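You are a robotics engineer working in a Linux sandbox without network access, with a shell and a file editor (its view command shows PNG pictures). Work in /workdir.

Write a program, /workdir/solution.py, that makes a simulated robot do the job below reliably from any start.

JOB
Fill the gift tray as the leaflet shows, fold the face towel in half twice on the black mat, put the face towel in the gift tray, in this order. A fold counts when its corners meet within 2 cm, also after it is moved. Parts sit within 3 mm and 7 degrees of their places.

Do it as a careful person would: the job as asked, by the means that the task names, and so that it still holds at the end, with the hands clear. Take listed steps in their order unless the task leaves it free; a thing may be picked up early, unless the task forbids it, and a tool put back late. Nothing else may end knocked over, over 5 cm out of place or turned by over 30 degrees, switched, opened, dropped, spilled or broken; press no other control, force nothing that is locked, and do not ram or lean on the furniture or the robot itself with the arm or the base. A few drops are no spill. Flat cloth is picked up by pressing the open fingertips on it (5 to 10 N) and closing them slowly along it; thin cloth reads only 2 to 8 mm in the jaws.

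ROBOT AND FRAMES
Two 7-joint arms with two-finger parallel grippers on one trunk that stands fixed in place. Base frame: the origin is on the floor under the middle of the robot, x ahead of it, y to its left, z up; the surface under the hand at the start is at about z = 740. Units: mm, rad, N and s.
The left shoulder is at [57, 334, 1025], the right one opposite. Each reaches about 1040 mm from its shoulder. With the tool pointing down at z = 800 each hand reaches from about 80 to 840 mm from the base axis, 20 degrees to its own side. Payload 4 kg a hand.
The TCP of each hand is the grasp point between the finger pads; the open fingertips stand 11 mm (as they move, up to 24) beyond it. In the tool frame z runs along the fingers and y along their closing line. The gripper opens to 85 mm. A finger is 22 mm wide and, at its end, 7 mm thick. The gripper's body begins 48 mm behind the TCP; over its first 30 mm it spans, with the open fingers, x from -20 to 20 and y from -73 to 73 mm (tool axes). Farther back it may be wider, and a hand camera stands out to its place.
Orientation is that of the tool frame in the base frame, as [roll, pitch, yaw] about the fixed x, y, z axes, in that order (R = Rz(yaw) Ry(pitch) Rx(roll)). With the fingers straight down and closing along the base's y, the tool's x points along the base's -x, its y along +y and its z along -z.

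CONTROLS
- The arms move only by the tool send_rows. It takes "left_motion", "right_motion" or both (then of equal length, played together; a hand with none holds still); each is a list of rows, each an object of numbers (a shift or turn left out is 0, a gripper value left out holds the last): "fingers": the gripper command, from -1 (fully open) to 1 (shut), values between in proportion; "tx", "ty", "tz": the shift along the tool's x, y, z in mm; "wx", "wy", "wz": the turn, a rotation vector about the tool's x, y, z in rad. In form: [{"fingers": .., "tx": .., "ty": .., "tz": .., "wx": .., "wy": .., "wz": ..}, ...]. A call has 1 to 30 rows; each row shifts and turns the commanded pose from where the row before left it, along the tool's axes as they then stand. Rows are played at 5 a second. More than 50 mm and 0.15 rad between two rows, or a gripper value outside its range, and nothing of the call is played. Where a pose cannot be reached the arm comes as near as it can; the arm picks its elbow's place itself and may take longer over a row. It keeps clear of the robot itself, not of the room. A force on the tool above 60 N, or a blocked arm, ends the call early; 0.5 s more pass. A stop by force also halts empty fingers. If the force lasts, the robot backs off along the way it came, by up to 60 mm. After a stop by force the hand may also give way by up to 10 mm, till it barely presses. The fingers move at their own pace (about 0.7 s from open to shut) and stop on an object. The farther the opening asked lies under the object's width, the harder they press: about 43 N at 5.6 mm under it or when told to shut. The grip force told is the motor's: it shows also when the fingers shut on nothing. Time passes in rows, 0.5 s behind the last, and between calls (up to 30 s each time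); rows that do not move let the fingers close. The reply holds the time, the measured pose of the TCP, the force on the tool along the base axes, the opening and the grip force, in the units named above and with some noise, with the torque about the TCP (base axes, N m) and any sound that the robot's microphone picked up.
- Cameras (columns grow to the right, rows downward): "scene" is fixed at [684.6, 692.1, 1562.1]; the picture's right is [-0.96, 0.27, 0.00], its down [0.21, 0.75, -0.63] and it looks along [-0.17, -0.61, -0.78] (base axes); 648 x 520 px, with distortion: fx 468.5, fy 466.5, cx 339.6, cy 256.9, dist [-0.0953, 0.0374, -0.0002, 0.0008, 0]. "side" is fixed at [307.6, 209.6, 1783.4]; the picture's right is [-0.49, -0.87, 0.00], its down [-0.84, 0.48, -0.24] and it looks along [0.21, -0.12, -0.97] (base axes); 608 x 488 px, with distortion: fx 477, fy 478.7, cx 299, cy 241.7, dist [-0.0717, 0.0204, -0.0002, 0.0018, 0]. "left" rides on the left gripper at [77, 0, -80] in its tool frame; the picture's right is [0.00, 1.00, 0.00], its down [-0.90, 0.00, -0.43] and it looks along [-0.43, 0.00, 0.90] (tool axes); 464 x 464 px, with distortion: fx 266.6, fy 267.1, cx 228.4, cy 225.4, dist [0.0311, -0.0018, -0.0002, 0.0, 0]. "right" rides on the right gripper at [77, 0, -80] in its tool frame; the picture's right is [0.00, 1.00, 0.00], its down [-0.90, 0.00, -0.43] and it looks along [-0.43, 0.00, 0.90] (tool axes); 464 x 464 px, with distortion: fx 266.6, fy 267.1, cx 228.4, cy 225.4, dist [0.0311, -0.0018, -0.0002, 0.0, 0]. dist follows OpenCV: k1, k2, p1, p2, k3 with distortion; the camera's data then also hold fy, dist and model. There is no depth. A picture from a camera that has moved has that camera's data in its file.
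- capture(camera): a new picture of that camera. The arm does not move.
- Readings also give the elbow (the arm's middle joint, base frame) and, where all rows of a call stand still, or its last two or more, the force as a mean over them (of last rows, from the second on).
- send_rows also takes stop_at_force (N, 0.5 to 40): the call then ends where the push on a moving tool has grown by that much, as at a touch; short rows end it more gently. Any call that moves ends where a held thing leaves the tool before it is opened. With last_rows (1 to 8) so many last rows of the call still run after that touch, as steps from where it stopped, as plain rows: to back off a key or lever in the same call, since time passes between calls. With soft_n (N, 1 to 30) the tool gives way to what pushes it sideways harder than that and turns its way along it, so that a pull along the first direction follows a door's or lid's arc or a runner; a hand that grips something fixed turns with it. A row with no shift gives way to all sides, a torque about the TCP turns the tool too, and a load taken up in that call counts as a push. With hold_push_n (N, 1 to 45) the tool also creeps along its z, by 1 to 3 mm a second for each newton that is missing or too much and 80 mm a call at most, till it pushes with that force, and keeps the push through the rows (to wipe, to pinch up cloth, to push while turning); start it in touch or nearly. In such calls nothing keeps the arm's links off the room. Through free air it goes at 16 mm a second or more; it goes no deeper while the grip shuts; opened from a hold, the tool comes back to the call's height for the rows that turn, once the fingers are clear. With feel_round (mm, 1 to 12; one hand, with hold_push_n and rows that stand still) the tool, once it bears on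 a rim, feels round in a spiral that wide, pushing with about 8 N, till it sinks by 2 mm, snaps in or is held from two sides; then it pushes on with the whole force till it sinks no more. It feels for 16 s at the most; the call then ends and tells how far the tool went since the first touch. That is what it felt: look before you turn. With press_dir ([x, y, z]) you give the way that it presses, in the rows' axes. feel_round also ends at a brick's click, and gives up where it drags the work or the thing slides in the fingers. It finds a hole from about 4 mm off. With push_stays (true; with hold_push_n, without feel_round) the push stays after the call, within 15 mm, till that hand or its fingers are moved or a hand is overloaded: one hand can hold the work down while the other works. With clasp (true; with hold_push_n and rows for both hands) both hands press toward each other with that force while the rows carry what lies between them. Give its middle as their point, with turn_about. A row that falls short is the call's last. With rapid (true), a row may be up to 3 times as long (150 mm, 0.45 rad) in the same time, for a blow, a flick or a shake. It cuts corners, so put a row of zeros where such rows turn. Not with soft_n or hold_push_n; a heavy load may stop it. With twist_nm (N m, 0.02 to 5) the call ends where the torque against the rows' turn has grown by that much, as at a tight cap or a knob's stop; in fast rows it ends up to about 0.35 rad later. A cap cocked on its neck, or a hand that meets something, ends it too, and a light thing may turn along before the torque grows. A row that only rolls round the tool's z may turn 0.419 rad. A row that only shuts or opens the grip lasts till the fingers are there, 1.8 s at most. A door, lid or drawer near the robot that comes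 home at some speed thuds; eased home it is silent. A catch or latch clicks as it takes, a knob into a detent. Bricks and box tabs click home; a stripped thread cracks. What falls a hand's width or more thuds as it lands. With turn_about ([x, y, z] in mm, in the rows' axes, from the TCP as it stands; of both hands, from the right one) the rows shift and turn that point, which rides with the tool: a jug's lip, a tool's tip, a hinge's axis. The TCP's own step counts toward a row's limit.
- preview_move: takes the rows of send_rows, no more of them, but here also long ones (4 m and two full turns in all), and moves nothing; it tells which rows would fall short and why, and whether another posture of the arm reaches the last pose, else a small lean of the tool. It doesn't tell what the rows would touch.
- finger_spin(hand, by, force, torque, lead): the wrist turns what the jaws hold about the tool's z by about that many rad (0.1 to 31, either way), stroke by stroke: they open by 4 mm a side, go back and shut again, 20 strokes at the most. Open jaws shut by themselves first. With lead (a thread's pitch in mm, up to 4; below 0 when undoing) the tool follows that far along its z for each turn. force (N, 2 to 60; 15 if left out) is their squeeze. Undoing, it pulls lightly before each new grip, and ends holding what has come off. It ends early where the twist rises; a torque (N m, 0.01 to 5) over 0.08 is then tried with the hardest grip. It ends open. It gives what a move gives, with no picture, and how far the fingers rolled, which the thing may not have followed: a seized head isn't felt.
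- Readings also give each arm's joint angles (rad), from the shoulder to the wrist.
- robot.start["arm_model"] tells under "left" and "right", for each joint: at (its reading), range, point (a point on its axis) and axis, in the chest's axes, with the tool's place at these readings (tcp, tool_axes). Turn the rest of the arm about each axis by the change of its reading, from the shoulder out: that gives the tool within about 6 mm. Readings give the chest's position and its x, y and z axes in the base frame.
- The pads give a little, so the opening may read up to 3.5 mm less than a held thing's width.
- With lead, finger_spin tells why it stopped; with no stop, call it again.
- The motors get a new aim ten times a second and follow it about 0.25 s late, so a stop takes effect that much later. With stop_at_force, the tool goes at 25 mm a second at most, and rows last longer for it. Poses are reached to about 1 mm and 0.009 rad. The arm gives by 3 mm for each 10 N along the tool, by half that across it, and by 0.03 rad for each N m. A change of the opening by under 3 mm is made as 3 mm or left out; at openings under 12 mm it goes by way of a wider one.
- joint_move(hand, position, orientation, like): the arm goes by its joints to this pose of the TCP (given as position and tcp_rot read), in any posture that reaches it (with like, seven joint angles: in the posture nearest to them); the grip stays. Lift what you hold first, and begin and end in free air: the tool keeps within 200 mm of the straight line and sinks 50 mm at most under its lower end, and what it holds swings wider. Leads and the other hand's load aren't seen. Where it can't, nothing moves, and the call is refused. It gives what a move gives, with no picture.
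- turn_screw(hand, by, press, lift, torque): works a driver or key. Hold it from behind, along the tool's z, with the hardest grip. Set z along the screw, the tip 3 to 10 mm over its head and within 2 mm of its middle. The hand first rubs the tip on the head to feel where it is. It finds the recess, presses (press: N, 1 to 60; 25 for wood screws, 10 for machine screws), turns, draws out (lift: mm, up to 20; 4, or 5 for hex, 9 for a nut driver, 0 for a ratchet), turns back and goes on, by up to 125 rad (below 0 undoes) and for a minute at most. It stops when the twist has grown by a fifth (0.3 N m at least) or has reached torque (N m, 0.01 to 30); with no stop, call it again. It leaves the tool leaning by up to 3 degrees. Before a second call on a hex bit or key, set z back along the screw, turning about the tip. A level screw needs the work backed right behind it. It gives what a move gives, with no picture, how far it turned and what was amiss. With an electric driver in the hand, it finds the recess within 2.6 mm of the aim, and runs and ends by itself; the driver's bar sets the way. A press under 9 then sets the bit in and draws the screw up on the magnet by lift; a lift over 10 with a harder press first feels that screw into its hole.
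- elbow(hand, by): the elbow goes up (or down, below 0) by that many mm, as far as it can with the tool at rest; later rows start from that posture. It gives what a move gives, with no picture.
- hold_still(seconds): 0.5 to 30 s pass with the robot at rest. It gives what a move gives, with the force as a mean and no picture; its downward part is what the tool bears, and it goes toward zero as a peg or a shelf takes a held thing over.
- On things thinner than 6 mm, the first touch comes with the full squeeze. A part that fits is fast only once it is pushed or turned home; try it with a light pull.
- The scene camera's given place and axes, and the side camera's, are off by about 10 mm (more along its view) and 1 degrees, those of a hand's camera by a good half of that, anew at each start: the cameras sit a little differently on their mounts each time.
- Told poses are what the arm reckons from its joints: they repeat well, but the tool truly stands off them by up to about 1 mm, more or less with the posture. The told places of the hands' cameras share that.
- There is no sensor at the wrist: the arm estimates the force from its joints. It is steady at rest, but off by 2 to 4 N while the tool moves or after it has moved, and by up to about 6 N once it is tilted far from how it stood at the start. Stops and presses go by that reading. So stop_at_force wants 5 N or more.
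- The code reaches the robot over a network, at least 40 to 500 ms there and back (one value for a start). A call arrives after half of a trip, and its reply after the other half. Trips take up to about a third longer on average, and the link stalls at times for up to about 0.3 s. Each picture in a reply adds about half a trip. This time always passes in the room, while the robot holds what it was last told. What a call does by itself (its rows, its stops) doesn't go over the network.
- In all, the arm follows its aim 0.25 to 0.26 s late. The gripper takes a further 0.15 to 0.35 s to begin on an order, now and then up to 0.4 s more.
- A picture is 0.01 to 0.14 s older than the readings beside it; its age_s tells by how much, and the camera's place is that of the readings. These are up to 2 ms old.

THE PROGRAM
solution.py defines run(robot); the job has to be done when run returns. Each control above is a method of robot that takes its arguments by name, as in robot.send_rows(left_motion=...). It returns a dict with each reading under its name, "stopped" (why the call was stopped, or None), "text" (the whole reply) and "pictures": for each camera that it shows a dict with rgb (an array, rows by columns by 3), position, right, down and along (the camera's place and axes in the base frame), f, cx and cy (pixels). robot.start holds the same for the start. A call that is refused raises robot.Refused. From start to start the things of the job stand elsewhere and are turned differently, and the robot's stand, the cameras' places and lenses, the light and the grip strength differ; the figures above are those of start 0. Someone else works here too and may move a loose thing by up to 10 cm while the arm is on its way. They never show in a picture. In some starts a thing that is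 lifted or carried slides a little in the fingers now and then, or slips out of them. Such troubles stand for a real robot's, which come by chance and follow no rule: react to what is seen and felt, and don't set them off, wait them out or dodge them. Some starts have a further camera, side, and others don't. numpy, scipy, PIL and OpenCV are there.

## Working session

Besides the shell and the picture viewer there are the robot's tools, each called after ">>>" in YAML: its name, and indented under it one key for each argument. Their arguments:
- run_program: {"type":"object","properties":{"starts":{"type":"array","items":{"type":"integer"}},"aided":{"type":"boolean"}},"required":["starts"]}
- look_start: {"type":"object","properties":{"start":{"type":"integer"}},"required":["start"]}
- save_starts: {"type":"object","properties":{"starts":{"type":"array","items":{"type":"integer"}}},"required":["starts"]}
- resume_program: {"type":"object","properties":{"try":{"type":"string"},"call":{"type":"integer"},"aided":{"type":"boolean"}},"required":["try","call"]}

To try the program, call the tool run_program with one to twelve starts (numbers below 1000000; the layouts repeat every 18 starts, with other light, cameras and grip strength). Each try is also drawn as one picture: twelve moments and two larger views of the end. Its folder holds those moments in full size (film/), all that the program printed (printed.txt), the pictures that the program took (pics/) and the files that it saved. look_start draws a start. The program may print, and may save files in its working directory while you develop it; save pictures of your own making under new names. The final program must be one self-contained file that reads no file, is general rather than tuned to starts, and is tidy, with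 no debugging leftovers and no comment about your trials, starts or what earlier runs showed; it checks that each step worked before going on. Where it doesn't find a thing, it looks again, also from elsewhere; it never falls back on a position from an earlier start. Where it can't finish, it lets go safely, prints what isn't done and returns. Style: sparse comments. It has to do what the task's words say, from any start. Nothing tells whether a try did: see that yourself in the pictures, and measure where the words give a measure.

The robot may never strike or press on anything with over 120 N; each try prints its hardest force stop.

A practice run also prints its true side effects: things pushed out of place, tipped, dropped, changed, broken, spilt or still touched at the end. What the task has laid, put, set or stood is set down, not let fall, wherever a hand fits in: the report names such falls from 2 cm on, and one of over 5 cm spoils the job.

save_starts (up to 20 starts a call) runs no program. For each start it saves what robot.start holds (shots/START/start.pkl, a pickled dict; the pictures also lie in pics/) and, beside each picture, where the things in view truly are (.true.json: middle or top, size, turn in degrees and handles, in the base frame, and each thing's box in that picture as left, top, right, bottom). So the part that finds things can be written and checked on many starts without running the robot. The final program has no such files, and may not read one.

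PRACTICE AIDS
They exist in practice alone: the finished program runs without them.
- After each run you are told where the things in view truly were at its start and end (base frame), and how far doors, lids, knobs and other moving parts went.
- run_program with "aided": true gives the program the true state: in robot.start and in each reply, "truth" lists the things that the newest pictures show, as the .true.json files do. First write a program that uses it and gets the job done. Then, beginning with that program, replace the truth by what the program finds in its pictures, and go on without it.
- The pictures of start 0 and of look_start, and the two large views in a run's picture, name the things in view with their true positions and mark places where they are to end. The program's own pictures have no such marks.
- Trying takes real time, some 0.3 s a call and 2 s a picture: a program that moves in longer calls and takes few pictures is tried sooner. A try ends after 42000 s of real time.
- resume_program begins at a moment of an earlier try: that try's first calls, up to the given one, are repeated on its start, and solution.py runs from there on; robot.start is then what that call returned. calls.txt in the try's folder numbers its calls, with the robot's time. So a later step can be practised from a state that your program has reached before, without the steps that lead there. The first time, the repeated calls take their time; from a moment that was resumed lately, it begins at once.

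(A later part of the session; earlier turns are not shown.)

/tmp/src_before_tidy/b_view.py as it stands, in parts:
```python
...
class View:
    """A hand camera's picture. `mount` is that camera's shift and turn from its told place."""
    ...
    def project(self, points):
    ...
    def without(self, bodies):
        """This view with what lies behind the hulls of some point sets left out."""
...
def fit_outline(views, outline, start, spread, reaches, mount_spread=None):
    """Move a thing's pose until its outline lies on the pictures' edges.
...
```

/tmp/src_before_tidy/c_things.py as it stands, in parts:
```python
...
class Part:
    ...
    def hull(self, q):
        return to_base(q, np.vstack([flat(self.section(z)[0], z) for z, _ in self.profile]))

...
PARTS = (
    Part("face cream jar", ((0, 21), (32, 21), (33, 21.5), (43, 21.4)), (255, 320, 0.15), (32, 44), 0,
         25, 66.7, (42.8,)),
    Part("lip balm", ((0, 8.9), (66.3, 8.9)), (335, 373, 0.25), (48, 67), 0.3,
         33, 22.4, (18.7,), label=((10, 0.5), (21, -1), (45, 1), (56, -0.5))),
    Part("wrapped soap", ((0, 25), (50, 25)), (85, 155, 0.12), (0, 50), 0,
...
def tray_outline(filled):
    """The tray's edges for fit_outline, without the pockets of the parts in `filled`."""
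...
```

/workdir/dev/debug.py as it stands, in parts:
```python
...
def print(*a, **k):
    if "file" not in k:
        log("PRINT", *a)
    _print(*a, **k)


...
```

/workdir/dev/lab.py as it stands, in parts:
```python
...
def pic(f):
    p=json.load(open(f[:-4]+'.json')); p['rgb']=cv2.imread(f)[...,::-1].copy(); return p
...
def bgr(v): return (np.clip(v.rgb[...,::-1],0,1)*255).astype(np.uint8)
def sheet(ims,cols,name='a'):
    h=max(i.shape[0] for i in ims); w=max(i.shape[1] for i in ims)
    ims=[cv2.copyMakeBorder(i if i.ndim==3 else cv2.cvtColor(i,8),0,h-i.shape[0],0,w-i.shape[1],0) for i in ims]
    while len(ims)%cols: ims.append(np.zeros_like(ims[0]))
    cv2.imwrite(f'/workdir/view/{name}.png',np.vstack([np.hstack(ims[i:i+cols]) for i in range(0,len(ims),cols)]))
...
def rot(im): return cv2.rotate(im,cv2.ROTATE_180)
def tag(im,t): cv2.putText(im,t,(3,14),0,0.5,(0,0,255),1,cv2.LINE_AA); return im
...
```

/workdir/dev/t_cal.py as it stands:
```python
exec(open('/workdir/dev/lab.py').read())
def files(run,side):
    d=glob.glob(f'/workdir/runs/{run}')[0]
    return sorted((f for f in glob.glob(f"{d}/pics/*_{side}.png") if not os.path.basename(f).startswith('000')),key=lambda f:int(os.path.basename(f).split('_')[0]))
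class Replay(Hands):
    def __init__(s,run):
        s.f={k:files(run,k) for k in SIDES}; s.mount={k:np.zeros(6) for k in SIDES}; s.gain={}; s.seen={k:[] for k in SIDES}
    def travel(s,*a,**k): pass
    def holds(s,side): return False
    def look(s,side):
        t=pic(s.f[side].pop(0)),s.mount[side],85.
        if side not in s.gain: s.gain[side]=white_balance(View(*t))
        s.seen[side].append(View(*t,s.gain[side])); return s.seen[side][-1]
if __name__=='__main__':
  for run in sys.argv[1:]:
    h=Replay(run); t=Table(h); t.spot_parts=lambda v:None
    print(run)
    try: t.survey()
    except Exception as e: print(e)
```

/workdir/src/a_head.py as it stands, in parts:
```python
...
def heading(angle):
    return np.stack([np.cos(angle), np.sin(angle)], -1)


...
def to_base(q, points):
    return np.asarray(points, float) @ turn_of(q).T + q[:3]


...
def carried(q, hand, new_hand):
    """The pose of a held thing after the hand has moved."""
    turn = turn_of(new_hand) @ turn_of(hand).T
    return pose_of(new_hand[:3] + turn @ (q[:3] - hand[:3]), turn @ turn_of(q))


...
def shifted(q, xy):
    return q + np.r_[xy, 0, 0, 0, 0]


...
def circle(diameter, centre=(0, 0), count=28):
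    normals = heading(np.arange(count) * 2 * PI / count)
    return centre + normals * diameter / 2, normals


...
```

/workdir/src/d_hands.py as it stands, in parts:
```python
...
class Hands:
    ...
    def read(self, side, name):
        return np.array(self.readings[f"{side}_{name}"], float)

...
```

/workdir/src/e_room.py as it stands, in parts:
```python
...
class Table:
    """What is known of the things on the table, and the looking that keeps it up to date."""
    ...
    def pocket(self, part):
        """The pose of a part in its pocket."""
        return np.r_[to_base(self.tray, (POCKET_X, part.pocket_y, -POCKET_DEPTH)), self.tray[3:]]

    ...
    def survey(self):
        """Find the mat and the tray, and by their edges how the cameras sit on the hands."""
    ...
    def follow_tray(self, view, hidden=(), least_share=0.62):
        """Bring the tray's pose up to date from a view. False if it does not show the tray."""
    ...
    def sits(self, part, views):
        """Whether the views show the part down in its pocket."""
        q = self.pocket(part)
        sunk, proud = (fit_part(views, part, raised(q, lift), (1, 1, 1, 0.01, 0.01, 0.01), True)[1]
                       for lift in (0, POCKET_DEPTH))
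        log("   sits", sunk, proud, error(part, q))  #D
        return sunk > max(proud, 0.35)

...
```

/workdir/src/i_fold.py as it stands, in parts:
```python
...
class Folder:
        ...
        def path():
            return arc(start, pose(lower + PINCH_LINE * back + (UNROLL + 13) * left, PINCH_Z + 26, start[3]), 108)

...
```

```bash
cd /workdir && cat > dev/t_last.py <<'EOF'
# t_last.py RUN first last [cols size]: hand pictures of calls first..last
exec(open('/workdir/dev/lab.py').read())
run,a,b=sys.argv[1],int(sys.argv[2]),int(sys.argv[3]); cols=int(sys.argv[4]) if len(sys.argv)>4 else 4; sz=int(sys.argv[5]) if len(sys.argv)>5 else 350
d=glob.glob(f'/workdir/runs/{run}')[0]
fs=sorted((f for f in glob.glob(d+'/pics/*.png') if a<=int(os.path.basename(f).split('_')[0])<=b),key=lambda f:int(os.path.basename(f).split('_')[0]))
sheet([tag(cv2.resize(rot(cv2.imread(f)),(sz,sz),interpolation=cv2.INTER_AREA),os.path.basename(f)[:-4]) for f in fs],cols); print(len(fs))
EOF
python dev/t_last.py 039_start100 345 371; ls runs/039_start100/pics | grep png | tr '\n' ' ' | sed 's/.png//g; s/_left/L/g; s/_right/R/g'
```

```text
12
000L 000R 000_scene 000_side 004L 005R 008L 009R 012L 013R 015L 016R 019L 020R 024L 025R 030L 032L 043L 044R 046L 049L 051L 055L 058L 072R 075R 081R 090R 093L 094R 098L 100L 117R 119R 125R 131R 134L 135R 138L 140L 155R 157R 164R 173R 175L 176R 180L 182L 194R 196R 202R 211R 213L 214R 217L 219L 235R 237R 248L 249R 251R 253R 255R 258R 260R 268R 275R 277R 279R 281R 285R 287R 289R 292R 294R 296R 298R 300R 302R 306L 307R 309R 311R 313R 315R 317R 320L 321R 324R 326R 328R 331R 333R 335R 339R 341R 343R 345R 348R 350R 352R 354R 357R 360L 361R 363R 365R 368R 370R 372R 375L 376R 378R 380R 382R 385L 386R 388R 391R 393R 396R 398R 400R 403R 405R 407R 410R 412R 414R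 416R 418R 420R 
```

View /workdir/view/a.png

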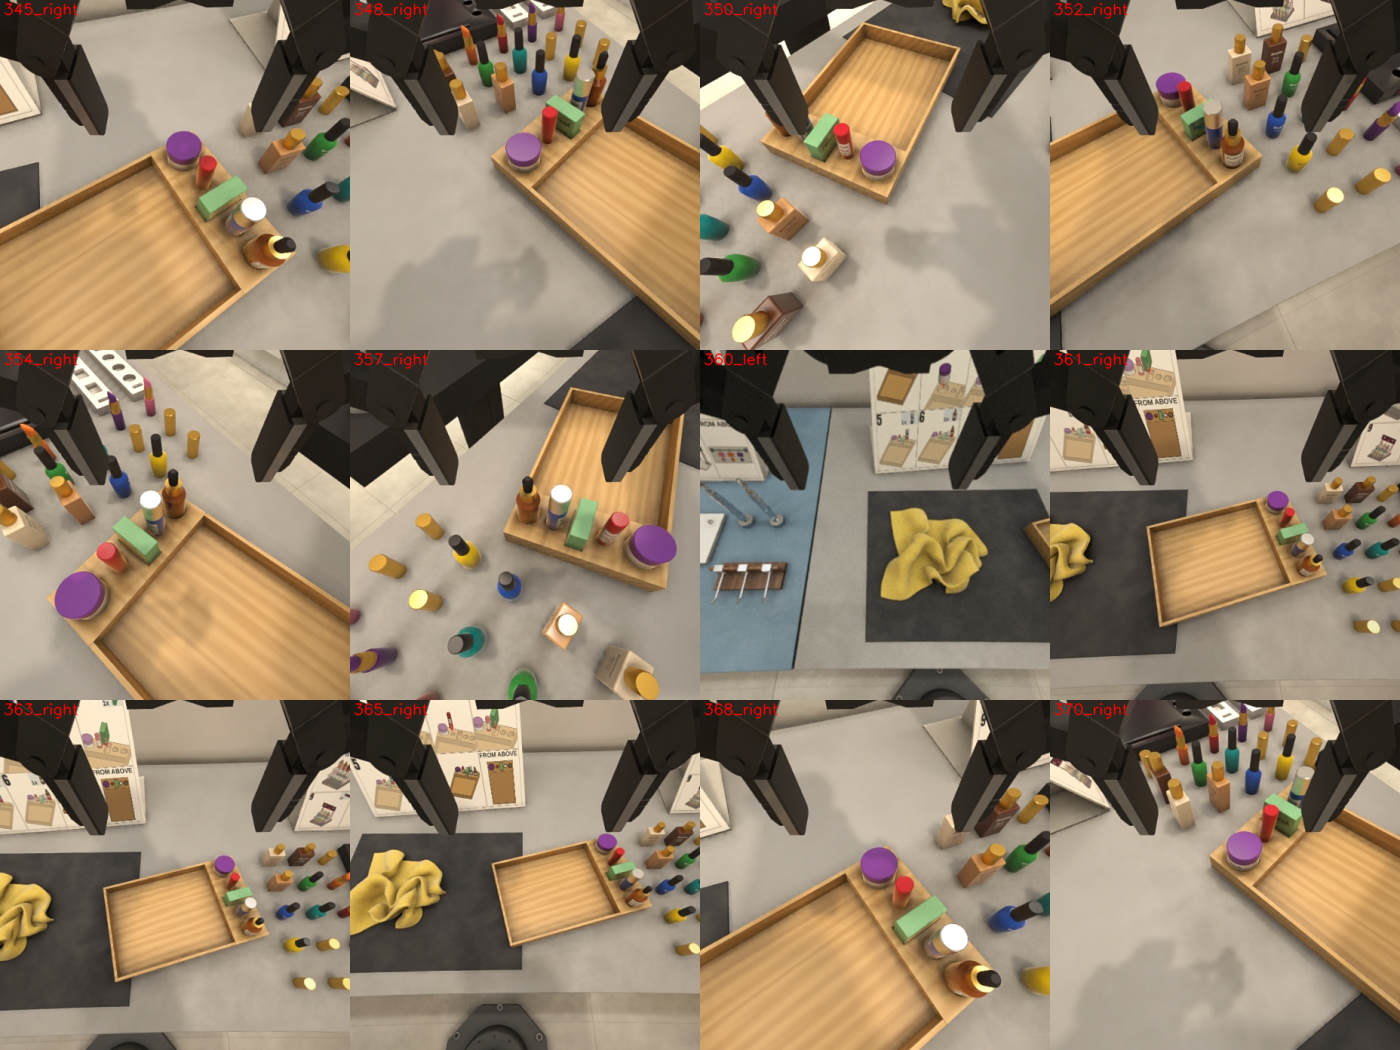

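```bash
cd /workdir && cat > /tmp/t1.py <<'EOF'
__name__='x'
exec(open('/workdir/dev/t_cal.py').read())
run='039_start100'
h=Replay(run); t=Table(h); t.spot_parts=lambda v:None; t.survey()
def V(n,side='right',w=85.): return View(pic(f'/workdir/runs/{run}/pics/{n:03d}_{side}.png'),h.mount[side],w,h.gain[side])
t.filled=list(PARTS); t.places={p:t.pocket(p) for p in PARTS}
t0=t.tray.copy()
ims=[]
for n in (277,279,281,285):
    v=V(n); print(n, v.told_eye); 
    if n!=281: t.follow_tray(v)
    im=bgr(v)
    for image,points,_,_ in tray_outline(t.filled)(v,t.tray):
        for p in v.project(to_base(t.tray,points)): cv2.circle(im,tuple(p.round().astype(int)),1,(255,0,0),-1)
    ims.append(im)
sheet(ims,2)
for p in PARTS: t.sits(p,[V(281),V(285)])
t.tray=t0
for p in PARTS: t.sits(p,[V(281),V(285)])
EOF
python /tmp/t1.py
```

```text
   0.0 calibrated [525.41  79.63 742.     0.    -0.    -0.  ] [ 526.9  -236.05  771.5     4.98   -0.      0.01] 0.96 0.88 [ 1.36 -1.65 -6.26  0.01  0.   -0.  ] [ 0.21 -3.57 -1.71  0.   -0.01 -0.  ]
277 [ 409.6 -235.4 1180.6]
   0.0 tray [ 528.35 -235.17  771.5     4.99   -0.      0.01] 0.67 
279 [ 524.6 -221.8 1020.5]
   0.0 tray [ 527.9  -236.    771.5     4.99   -0.      0.01] 0.87 
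281 [ 597.7 -474.8 1020.5]
285 [ 493.9 -288.2  995.7]
   0.0 tray [ 527.68 -236.06  771.5     4.99   -0.      0.01] 0.88 
   0.0    sits 0.58 0.28 
   0.0    sits 0.76 0.0 
   0.0    sits 0.53 0.0 
   0.0    sits 0.64 0.16 
   0.0    sits 0.6 0.0 
   0.0    sits 0.62 0.31 
   0.0    sits 0.72 0.0 
   0.0    sits 0.56 0.0 
   0.0    sits 0.53 0.14 
   0.0    sits 0.59 0.0 
```

View /workdir/view/a.png

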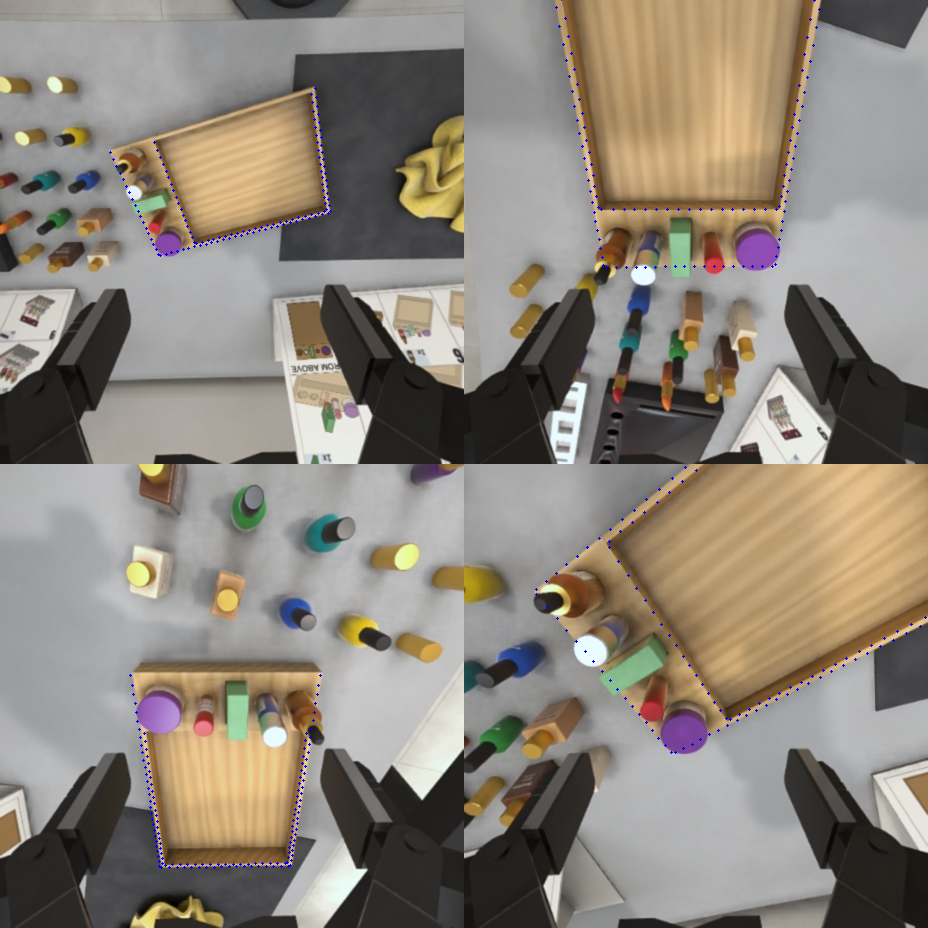

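```bash
cd /workdir && cat > /tmp/t1.py <<'EOF'
__name__='x'
exec(open('/workdir/dev/t_cal.py').read())
run='039_start100'
h=Replay(run); t=Table(h); t.spot_parts=lambda v:None; t.survey()
def V(n,side='right',w=85.): return View(pic(f'/workdir/runs/{run}/pics/{n:03d}_{side}.png'),h.mount[side],w,h.gain[side])
t.filled=list(PARTS); t.places={p:t.pocket(p) for p in PARTS}
t0=t.tray.copy()
t.follow_tray(V(277)); t.follow_tray(V(281))
for p in PARTS: t.sits(p,[V(279),V(281)])
t.tray=t0
v=V(281)
for dy in np.arange(-10,10.1,2.5):
    s=shifted(t0,dy*heading(t0[3]))
    parts=[part.hull(carried(t.pocket(part), t.tray, s)) for part in t.filled]
    print(dy,fit_outline([v.without(parts)], tray_outline(t.filled), s, (3, 3, 0.02, 0.02, 2e-4, 2e-4), (3,2,2)))
EOF
python /tmp/t1.py
```

```text
   0.0 calibrated [525.41  79.63 742.     0.    -0.    -0.  ] [ 526.9  -236.05  771.5     4.98   -0.      0.01] 0.96 0.88 [ 1.36 -1.65 -6.26  0.01  0.   -0.  ] [ 0.21 -3.57 -1.71  0.   -0.01 -0.  ]
   0.0 tray [ 528.35 -235.17  771.5     4.99   -0.      0.01] 0.67 
   0.0 tray [ 524.63 -231.28  771.5     4.99   -0.      0.01] 0.8 
   0.0    sits 0.23 0.0 
   0.0    sits 0.33 0.0 
   0.0    sits 0.43 0.3 
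   0.0    sits 0.56 0.24 
   0.0    sits 0.0 0.0 
-10.0 (array([ 523.15, -226.32,  771.5 ,    4.99,   -0.  ,    0.01]), 0.7571428571428571)
-7.5 (array([ 523.83, -228.69,  771.5 ,    4.99,   -0.  ,    0.01]), 0.75)
-5.0 (array([ 524.56, -231.11,  771.5 ,    4.99,   -0.  ,    0.01]), 0.782608695652174)
-2.5 (array([ 525.17, -233.5 ,  771.5 ,    4.99,   -0.  ,    0.01]), 0.7571428571428571)
0.0 (array([ 525.94, -235.94,  771.5 ,    4.99,   -0.  ,    0.01]), 0.5949367088607594)
2.5 (array([ 526.56, -238.28,  771.5 ,    4.99,   -0.  ,    0.01]), 0.5813953488372093)
5.0 (array([ 527.23, -240.67,  771.5 ,    4.99,   -0.  ,    0.01]), 0.5882352941176471)
7.5 (array([ 527.96, -243.06,  771.5 ,    4.99,   -0.  ,    0.01]), 0.49514563106796117)
10.0 (array([ 528.62, -245.45,  771.5 ,    4.99,   -0.  ,    0.01]), 0.5)
```

```bash
cd /workdir && python dev/t_last.py 039_start110 24 50 4 350; sed -n 20,45p runs/039_start110/calls.txt | tr '\n' ';'; echo; grep -h "left the tool" runs/*/moves.txt | wc -l; for d in runs/0*; do grep -B1 "left the tool" $d/moves.txt 2>/dev/null | cut -c1-150 | sed "s|^|${d#runs/} |"; done | grep -v -- '--$' | awk '{printf "%s\n",$0}' | sed 's/  */ /g' | cut -c1-140 | tail -90
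```

```text
8
20 41.7 s capture;21 47.4 s send_rows;22 51.6 s send_rows;23 51.8 s capture;24 55.3 s send_rows;25 55.5 s capture;26 57.7 s send_rows;27 59.6 s send_rows;28 60.8 s send_rows;29 62.8 s send_rows;30 67.5 s send_rows;31 68.7 s send_rows;32 73.0 s send_rows;33 73.3 s capture;34 73.6 s capture;35 78.0 s send_rows;36 78.3 s capture;37 78.6 s capture;38 83.1 s send_rows;39 83.3 s capture;40 83.7 s capture;41 87.7 s send_rows;42 88.0 s capture;43 88.3 s capture;44 95.1 s send_rows;45 95.3 s capture;
109
030_start30 317 686.1 left [401.6 116.3 776.6 2.12 -0. -0. ] miss [ 0.66 -1.22 22.1 0. -0. -0. ] w 35.9 0.3 F [-2.3, 0.3, 3.6] j7 0.641 {'st
030_start30 318 688.7 left [401.3 115.9 775.7 2.12 0. -0.01] miss [-0.3 -0.4 -0.9 -0. 0. -0. ] w 20.3 0.3 F [0.9, 0.3, 3.2] j7 0.644 {'hold_
030_start30 672 1555.5 right [328.4 -50.7 769.9 0.02 -0.01 0.28] miss [-0.72 0.13 15.4 0. -0. -0. ] w 60.4 0.7 F [-3.1, 0.2, 1.8] j7 2.674 {
030_start30 673 1559.5 right [328.6 -47.7 771.9 0.02 -0.01 0.29] miss [ 0.2 3. 2. -0.01 0. 0.01] w 35.5 0.6 F [-0.4, -1.1, 1.7] j7 2.665 {'h
030_start33 640 1459.7 right [ 462.3 -369.8 777.9 -3.14 -0. -0. ] miss [ 0.47 0.44 18.89 0. -0. -0. ] w 56.5 0.9 F [0.5, -0.1, 4.6] j7 -0.39
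030_start33 641 1461.3 right [ 463.1 -368.6 779.6 -3.13 0. 0. ] miss [0.8 1.2 1.7 0.01 0.01 0. ] w 48.2 0.4 F [-1.3, -0.6, 3.7] j7 -0.389 {'
030_start35 338 726.1 left [436.6 257.2 780.4 0.93 0. -0. ] miss [ 0.41 -0.05 25.9 0. 0. -0. ] w 36.0 0.1 F [-0.1, 1.4, 3.8] j7 1.295 {'stop
030_start35 339 728.3 left [436.7 257.5 779. 0.93 -0. -0.01] miss [ 0.1 0.3 -1.4 0. -0. -0. ] w 20.4 0.6 F [-0.5, 0.7, 3.3] j7 1.3 {'hold_pu
037_start36 41 85.8 right [480.8 106.4 789. -0.52 0. -0. ] miss [ 0.2 0.1 -0.2 0. -0. -0. ] w 42.8 25.3 F [0.8, -0.7, 0.9] j7 1.517 {} 
037_start36 42 90.5 right [ 615.4 -180.5 892.1 -2.56 -0. 0.01] miss [-32.86 70.51 0.11 0.51 -0. -0. ] w 16.3 1.8 F [1.4, 0.3, -0.5] j7 0.29
037_start36 63 140.7 right [ 604.6 -195.5 779.3 -4.64 -0.04 0.53] miss [ 0.1 -0.2 0. -0. 0. 0. ] w 41.5 25.7 F [1.4, -0.3, -1.7] j7 -0.918 {
037_start36 64 142.4 right [ 600.5 -186.2 879.3 -4.62 -0.01 0.5 ] miss [ 127.97 -300.37 90.87 -0.76 -0.79 1.18] w 0.0 1.8 F [-0.7, 0.5, -1.4
037_start36 121 272.9 left [420.3 385.6 783.9 2.36 -0. 0.01] miss [ 0.1 0.2 0.2 -0. 0. 0. ] w 17.7 26.0 F [-0.3, -0.3, -0.6] j7 1.086 {} 
037_start36 122 275.6 left [472.6 145.3 889.6 2.36 -0. 0. ] miss [-8.73 38.81 81.73 -0. -0. 0. ] w 0.0 20.1 F [0.7, -1.5, -1.6] j7 0.435 {} 
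037_start36 156 355.5 right [481.6 106.6 799.4 -0.52 -0. -0. ] miss [ 0.1 0. 0. -0. 0. 0. ] w 18.0 25.9 F [0.3, -0.1, 0.3] j7 1.703 {} 
037_start36 157 359.1 right [547.6 -88.8 902.6 -1.91 0. 0.01] miss [-55.96 165.86 0.22 1.17 0. -0.01] w 0.0 20.1 F [1.9, -0.9, 1.6] j7 0.848
037_start36 253 568.8 right [482.6 106.9 803.8 -0.53 -0. -0. ] miss [0. 0.1 0.4 0. 0. 0. ] w 21.8 25.2 F [0.9, -0.1, 2.8] j7 1.765 {} 
037_start36 254 570.6 right [487.7 76.7 907. -0.73 -0. 0. ] miss [-53.97 335.52 0.22 2.34 -0. -0.01] w 0.0 20.2 F [1.3, 0.2, -0.5] j7 1.637 
037_start36 380 873.8 left [679.5 427.2 768.6 1.25 0.01 0. ] miss [ 0.5 -0.01 16.1 -0. 0.01 0. ] w 36.0 0.0 F [0.4, -1.6, 0.9] j7 1.67 {'sto
037_start36 381 878.1 left [681.8 426.5 769.1 1.25 0.01 -0. ] miss [ 2.3 -0.7 0.5 0. 0. -0.01] w 5.4 6.5 F [2.3, -0.8, 0.2] j7 1.674 {'hold_
037_start36 846 2179.9 right [481.7 75.4 766.3 -0. 0. 0.23] miss [ 0.8 -0.43 11.8 -0. 0. -0. ] w 73.4 0.3 F [0.3, 2.3, 0.9] j7 2.025 {'stop_
037_start36 847 2184.7 right [484.1 77.6 769.7 0. -0. 0.23] miss [ 2.4 2.2 3.4 0. -0.01 0.01] w 53.7 1.3 F [-0.4, 2.3, 0.8] j7 2.039 {'hold_
037_start37 546 1317.8 right [ 530.4 -421.6 780.6 -3.14 0. 0. ] miss [ 0.72 -0.37 23.11 -0. 0. 0. ] w 55.9 1.1 F [1.0, -0.7, 2.4] j7 0.11 {'
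037_start37 547 1323.5 right [ 530.5 -421.5 782.1 -3.15 0.01 0. ] miss [ 0.1 0.1 1.5 -0. 0.01 -0. ] w 25.5 0.0 F [-1.3, -3.2, 2.2] j7 0.11 {
037_start37 559 1355.4 right [ 558.4 -413.6 778.8 -3.14 0. 0.01] miss [ 0.23 0.86 21.31 -0. 0. 0.01] w 56.6 1.6 F [-0.1, -1.1, 4.1] j7 0.119
037_start37 560 1358.2 right [ 559.4 -413.2 779.6 -3.14 0. 0.01] miss [1. 0.4 0.8 0. 0. 0.01] w 50.2 0.8 F [-1.6, -1.0, 2.6] j7 0.131 {'hold
037_start37 572 1391.6 right [ 587.6 -408. 778. -3.14 0. 0. ] miss [ 0.36 0.68 20.51 0. 0. 0. ] w 56.2 0.6 F [-0.4, -0.7, 3.1] j7 0.115 
037_start37 573 1394.7 right [ 588.8 -406.7 778.9 -3.14 0. 0.01] miss [1.2 1.3 0.9 0. 0. 0.01] w 50.2 0.1 F [0.3, -2.5, 2.0] j7 0.12 {'hold_
037_start39 120 247.4 right [397.3 143.8 790. 0.8 0. -0. ] miss [ 0. -0.1 0.5 -0. 0. -0. ] w 49.9 35.8 F [-0.7, -0.1, -1.9] j7 2.611 {} 
037_start39 121 250.9 right [ 500.4 -202.9 892.7 -0.03 0. 0.01] miss [-5.47 15.95 -0.28 0.04 0. -0. ] w 27.6 2.1 F [0.4, 0.4, -0.5] j7 2.573
037_start39 180 372.7 right [396.2 142. 803.7 -0.26 0. -0. ] miss [ 0. -0.2 -0.2 0. 0. 0. ] w 22.0 36.0 F [-0.6, -2.4, 0.1] j7 1.684 {} 
037_start39 181 376.0 right [ 474.3 -218.5 906.6 -0.07 0. 0.02] miss [-0.76 -1.34 -0.08 -0. 0. 0.01] w 0.0 23.3 F [0.1, -0.6, -2.5] j7 2.571
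037_start40 446 929.9 right [ 572.2 -295. 777.3 -3.14 0. 0.01] miss [ 0.02 -0.77 19.8 0. 0. 0.01] w 56.9 0.6 F [0.2, 2.0, 4.1] j7 0.201 {'s
037_start40 447 935.0 right [ 573.6 -293.6 781.9 -3.14 0.01 0.02] miss [1.4 1.4 4.6 0. 0. 0.01] w 28.8 0.4 F [-0.9, 1.1, 3.9] j7 0.204 {'hol
037_start40 555 1206.7 left [507.4 296. 767.5 3.14 -0. -0.1 ] miss [ 0.63 -0.08 13. -0. -0. 0. ] w 44.5 0.4 F [0.9, -0.2, 2.4] j7 0.115 {'st
037_start40 556 1209.0 left [508.7 292.7 770.6 3.14 0.01 -0.11] miss [ 1.3 -3.3 3.1 0. 0.01 -0.01] w 25.9 1.8 F [0.9, 2.0, 1.9] j7 0.12 {'ho
037_start40 579 1265.4 right [499.1 -9.7 766.5 -0.04 0.01 0.23] miss [ 0.74 0.17 12. -0. -0. 0. ] w 72.7 0.2 F [-0.5, 1.5, 1.6] j7 2.356 {'s
037_start40 580 1271.9 right [501.4 -4.9 772.6 -0.04 0.02 0.25] miss [ 2.3 4.8 6.1 -0. 0.01 0.02] w 31.7 1.0 F [-1.0, 1.2, 3.0] j7 2.349 {'h
037_start42 172 321.9 right [384.1 -16.4 792.5 -0.53 0. -0. ] miss [ 0.1 0. 0.3 -0.01 -0. 0. ] w 27.7 43.2 F [-0.6, -0.6, 2.9] j7 1.621 {} 
037_start42 173 323.3 right [391.9 -31.1 896.5 -0.69 -0. 0. ] miss [-47.1 101.12 1.01 1.07 -0.01 -0.01] w 0.0 30.2 F [-1.1, -0.9, 2.6] j7 1.
037_start45 235 469.9 left [525.8 191.7 768.7 1.59 -0. -0. ] miss [ 0.7 -0.24 14.2 -0. -0. -0. ] w 36.7 0.2 F [0.6, -0.4, 3.7] j7 0.998 {'st
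037_start45 236 473.3 left [526.3 192.5 770.2 1.59 0. -0. ] miss [ 0.5 0.8 1.5 0. 0. -0. ] w 4.0 6.2 F [-0.3, 0.6, 4.2] j7 1.002 {'hold_push
037_start45 374 808.0 left [544. 270.6 770.3 0.98 0. 0. ] miss [ 0.66 -0.07 17.8 0. 0. 0. ] w 35.6 0.0 F [0.4, -0.4, 2.6] j7 2.164 {'stop_at
037_start45 375 811.6 left [544.9 271.3 770.2 0.97 0. -0.01] miss [ 0.9 0.7 -0.1 -0.01 0. -0.01] w 10.3 0.1 F [-1.2, 0.4, 2.6] j7 2.182 {'ho
037_start45 653 1541.5 left [ 429.7 -273.7 780.1 3.14 -0. -0. ] miss [ 1.49 0.05 22.61 -0. -0. -0. ] w 56.1 0.4 F [-0.5, 1.3, 2.1] j7 -0.955
037_start45 654 1545.4 left [ 429.3 -278. 781.1 3.14 0.01 -0.02] miss [-0.4 -4.3 1. -0. 0.01 -0.01] w 38.1 1.3 F [-2.0, 0.4, 3.1] j7 -0.956 
037_start45 665 1575.6 right [ 429. -340.7 780.2 -3.14 -0. -0. ] miss [ 0.94 1.1 22.71 0. -0. -0. ] w 56.3 0.2 F [-1.0, 1.6, 1.5] j7 0.077 {
037_start45 666 1580.2 right [ 430.5 -339.8 781.1 -3.14 0. 0.01] miss [1.5 0.9 0.9 0. 0.01 0.01] w 34.3 0.9 F [-2.5, -1.5, 3.4] j7 0.089 {'h
037_start46 76 151.4 right [431.8 -4.2 798.7 -0.53 0. -0. ] miss [ 0. 0. -0.1 0. 0. 0. ] w 18.0 35.9 F [2.0, -0.7, 2.1] j7 1.655 {} 
037_start46 77 155.0 right [ 520.7 -208.4 901.8 -1.94 -0. 0.01] miss [-58.39 136.84 0.11 0.95 0. -0. ] w 0.0 26.5 F [0.0, -2.0, 3.9] j7 0.9
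037_start46 226 467.2 right [434.5 -3.2 792.9 -0.52 -0. 0. ] miss [ 0.7 0.1 -0.2 0. -0. 0.01] w 27.6 35.2 F [-0.3, 1.9, 1.2] j7 1.67 {} 
037_start46 227 471.7 right [ 480.9 -334.3 896.2 -2.67 0. 0.01] miss [-4.18 35.26 0.31 0.22 0. 0. ] w 0.0 26.0 F [1.4, -0.4, 1.7] j7 0.649 {
037_start46 262 590.9 right [ 474.7 -296.7 797.8 -2.62 0.01 0. ] miss [0.1 0.1 0.2 0. 0. 0. ] w 28.1 35.8 F [0.0, -0.4, -0.9] j7 0.848 {} 
037_start46 263 592.4 right [ 477.8 -321.2 897.1 -2.71 0. 0. ] miss [-7.58 48.49 0.82 0.17 0. -0.01] w 0.0 28.6 F [1.6, -0.9, 2.2] j7 0.724 
037_start48 158 346.0 right [298.3 220.1 791.6 0. -0. -0. ] miss [0.1 0. 0.2 0. 0. 0. ] w 28.1 43.9 F [1.3, 0.6, 0.5] j7 2.049 {} 
037_start48 159 347.6 right [298.8 205. 897.2 -0.07 0.01 0. ] miss [-46.13 603.09 0.61 2.91 0.01 -0.01] w 0.0 35.6 F [1.0, 1.1, -0.8] j7 1.9
037_start48 626 1645.6 right [340.3 -46.8 766.2 -0. -0. 0.23] miss [-0.51 0.36 11.7 -0. -0. -0. ] w 73.3 0.5 F [0.8, -0.3, 0.2] j7 2.621 {'s
037_start48 627 1653.7 right [342.4 -43.9 774.4 0. 0.01 0.24] miss [2.1 2.9 8.2 0. 0.01 0.02] w 25.5 0.7 F [1.5, -1.9, 2.0] j7 2.62 {'hold_p
037_start48 794 2140.1 right [535.5 -49.9 768.9 -1.52 0. 0. ] miss [ 0.47 -0.06 14.4 -0. 0. 0. ] w 36.9 0.2 F [0.3, 0.1, 2.5] j7 1.422 {'sto
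037_start48 795 2143.8 right [536.9 -48.8 769.8 -1.52 -0. -0. ] miss [ 1.4 1.1 0.9 0.01 -0. -0. ] w 5.2 9.7 F [-0.8, -0.9, 2.3] j7 1.419 {'h
037_start50 30 58.4 left [772.6 270.6 781.8 4.71 -0. -0.39] miss [-0.2 0.2 0. 0. -0.01 0. ] w 42.8 36.2 F [0.6, 0.1, 1.7] j7 -1.513 {} 
037_start50 31 60.2 left [727.1 242.6 887.3 4.59 -0.01 -0.37] miss [394.32 247.55 81.73 1.06 0.36 -0.22] w 8.6 2.3 F [1.0, -1.6, 1.4] j7 -1.
037_start50 147 311.1 right [332.9 -3.8 789.8 -0.44 -0. -0.01] miss [ 0.1 0.2 0.3 -0. 0. 0. ] w 50.0 36.7 F [-0.4, 0.7, -0.7] j7 1.682 {} 
037_start50 148 312.7 right [338.1 -35.5 893.5 -0.46 0. -0. ] miss [-37.26 241.71 0.71 0.19 0. -0.01] w 24.8 2.2 F [-0.1, 0.9, -0.4] j7 1.77
037_start52 359 731.5 left [679.9 133.5 776.1 0.79 0. 0. ] miss [ 0.8 1. -0.9 0. 0. 0. ] w 4.1 17.5 F [-0.5, 2.4, 5.5] j7 1.684 {'hold_push_
037_start52 360 735.5 left [ 615.9 6. 1109.8 2.24 0.19 -0.13] miss [ 15.98 36.03 -80.2 -0.41 -0.06 0.03] w 0.0 21.0 F [-1.2, 0.7, -0.8] j7 0
037_start52 510 1098.5 left [572. 190.3 771.3 2.35 0. 0. ] miss [-0.2 -1.6 0.3 0. 0.01 0. ] w 4.3 2.3 F [0.7, -1.4, 7.0] j7 0.463 {'hold_pu
037_start52 511 1100.5 left [581.3 121.3 943.5 2.48 0.08 -0.05] miss [ -18.62 151.33 -246.5 -0.24 -0.17 0.11] w 0.0 21.4 F [-0.6, 2.2, -2.1]
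037_start52 774 1742.2 right [673.8 -33.6 768.1 -1.57 -0. 0.01] miss [-0.15 0.14 13.6 0. -0. 0.01] w 36.0 0.8 F [1.0, -0.3, 3.2] j7 1.044 {'
037_start52 775 1746.6 right [675.6 -32.3 769.1 -1.57 -0. 0.01] miss [ 1.8 1.3 1. -0. 0. 0. ] w 5.6 5.9 F [-0.1, -0.4, 1.9] j7 1.044 {'hold_
038_start56 207 498.8 right [610.9 89.3 791. 0. -0. 0. ] miss [ 0.2 -0.5 0.2 0. 0. 0. ] w 27.7 28.9 F [1.0, 1.9, 1.9] j7 2.484 {} 
038_start56 208 500.6 right [583.7 70.4 895.8 0. 0. 0. ] miss [252.95 175.45 80.51 0. 0. 0. ] w 0.0 15.4 F [-0.4, 0.4, 0.9] j7 2.487 {} stop
038_start60 727 1964.7 right [448.5 -6.8 762.6 0.01 0. 0.2 ] miss [ 0.85 0.36 8.1 0.01 0. -0. ] w 82.0 0.3 F [-1.1, 0.8, 2.6] j7 1.806 {'sto
038_start60 728 1969.1 right [448.8 -7.5 767.5 0. 0. 0.2] miss [ 0.3 -0.7 4.9 -0. 0. -0. ] w 62.4 1.2 F [-0.7, 1.0, 1.8] j7 1.812 {'hold_pus
038_start62 126 263.3 left [566.8 266.8 780.9 1.72 0. 0. ] miss [ 0.2 0.5 0.4 -0. 0. 0. ] w 50.4 35.7 F [0.4, -1.1, -2.2] j7 0.929 {} 
038_start62 127 265.2 left [542.7 230.6 886.2 1.72 0. 0. ] miss [211.44 309.48 81.81 -0.01 0. 0. ] w 0.0 18.7 F [0.5, -0.8, -3.1] j7 0.904 {
038_start62 196 446.5 right [331.9 -79.4 789.9 -2.1 0. -0. ] miss [0. 0.1 0.1 0. 0. 0. ] w 50.4 35.4 F [-0.3, 0.1, 0.7] j7 0.033 {} 
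038_start62 197 448.5 right [ 366.9 -126.8 893. -2.57 -0. 0. ] miss [-182.13 249.47 0.12 2.44 0. -0.01] w 39.2 0.1 F [0.5, 3.3, -0.1]
038_start62 218 504.6 left [ 306.9 -119.5 767.9 0.71 0.4 0.34] miss [-0.2 -0.5 -0.3 0. 0. -0.01] w 50.0 35.5 F [-0.8, -0.2, 0.4] j7 0.871 {
038_start62 219 511.1 left [314.9 -89.9 874. 1.98 0.74 -0.18] miss [ -3.77 -17.38 81.37 -0.69 -0.18 0.29] w 33.6 1.5 F [-0.6, -0.9, -0.4] j7
038_start62 710 1746.6 left [ 350.4 -321.7 781.8 3.15 0.01 -0.01] miss [-0.57 -0.75 22.79 0. 0.01 -0.01] w 56.4 0.8 F [-0.5, -1.8, 1.2] j7 -
038_start62 711 1749.6 left [ 350.4 -323.1 782.3 3.15 0.01 -0. ] miss [ 0. -1.4 0.5 -0. 0. 0. ] w 49.2 1.2 F [1.4, -0.7, 1.5] j7 -1.077 {'ho
038_start64 292 644.9 right [432.5 -4.8 793.9 -0.52 -0. 0. ] miss [ 0.4 -0.1 0.2 0. -0. 0. ] w 27.7 26.7 F [-0.5, 1.0, 1.8] j7 1.702 {} 
038_start64 293 647.0 right [441.8 -71.6 897.4 -0.96 0. 0. ] miss [-43.8 299.02 0.51 1.93 0. -0.01] w 0.0 21.8 F [-0.4, 0.9, 0.4] j7 1.482 {
038_start64 398 884.7 left [456.2 111.8 768.4 2.57 0. 0. ] miss [ 0.4 -0.44 13.9 -0. 0. 0. ] w 36.0 0.3 F [-1.5, -0.9, 2.5] j7 -0.12 {'stop_
038_start64 399 888.5 left [457.4 112.3 769.6 2.57 0. -0. ] miss [ 1.2 0.5 1.2 0. 0. -0. ] w 10.1 0.0 F [-2.0, -0.6, 2.1] j7 -0.115 {'hold_p
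038_start65 113 205.4 right [458.4 -5.3 789.9 -2.42 0. 0. ] miss [0. 0.2 0.8 0. 0. 0. ] w 50.0 31.6 F [-0.3, 0.0, -0.9] j7 0.051 {} 
038_start65 114 207.4 right [545.6 -68.9 893.5 -2.93 -0. 0. ] miss [-75.08 56.54 0.6 0.44 -0. -0.01] w 16.3 2.1 F [-0.7, 0.5, -1.5] j7 -0.19
038_start65 788 1804.6 right [ 449.7 -359.5 1060.5 -0.18 -0. -0. ] miss [-0.3 -0.28 0.5 -0. -0. -0. ] w 85.3 0.0 F [1.3, -1.1, -0.7] j7 3.04
038_start65 789 1807.1 left [505.1 128.4 924.4 3.46 0.07 -0.04] miss [ -95.06 157.62 -265.6 2.34 -0.18 0.12] w 0.0 25.6 F [0.8, 0.5, 1.3] j7
```

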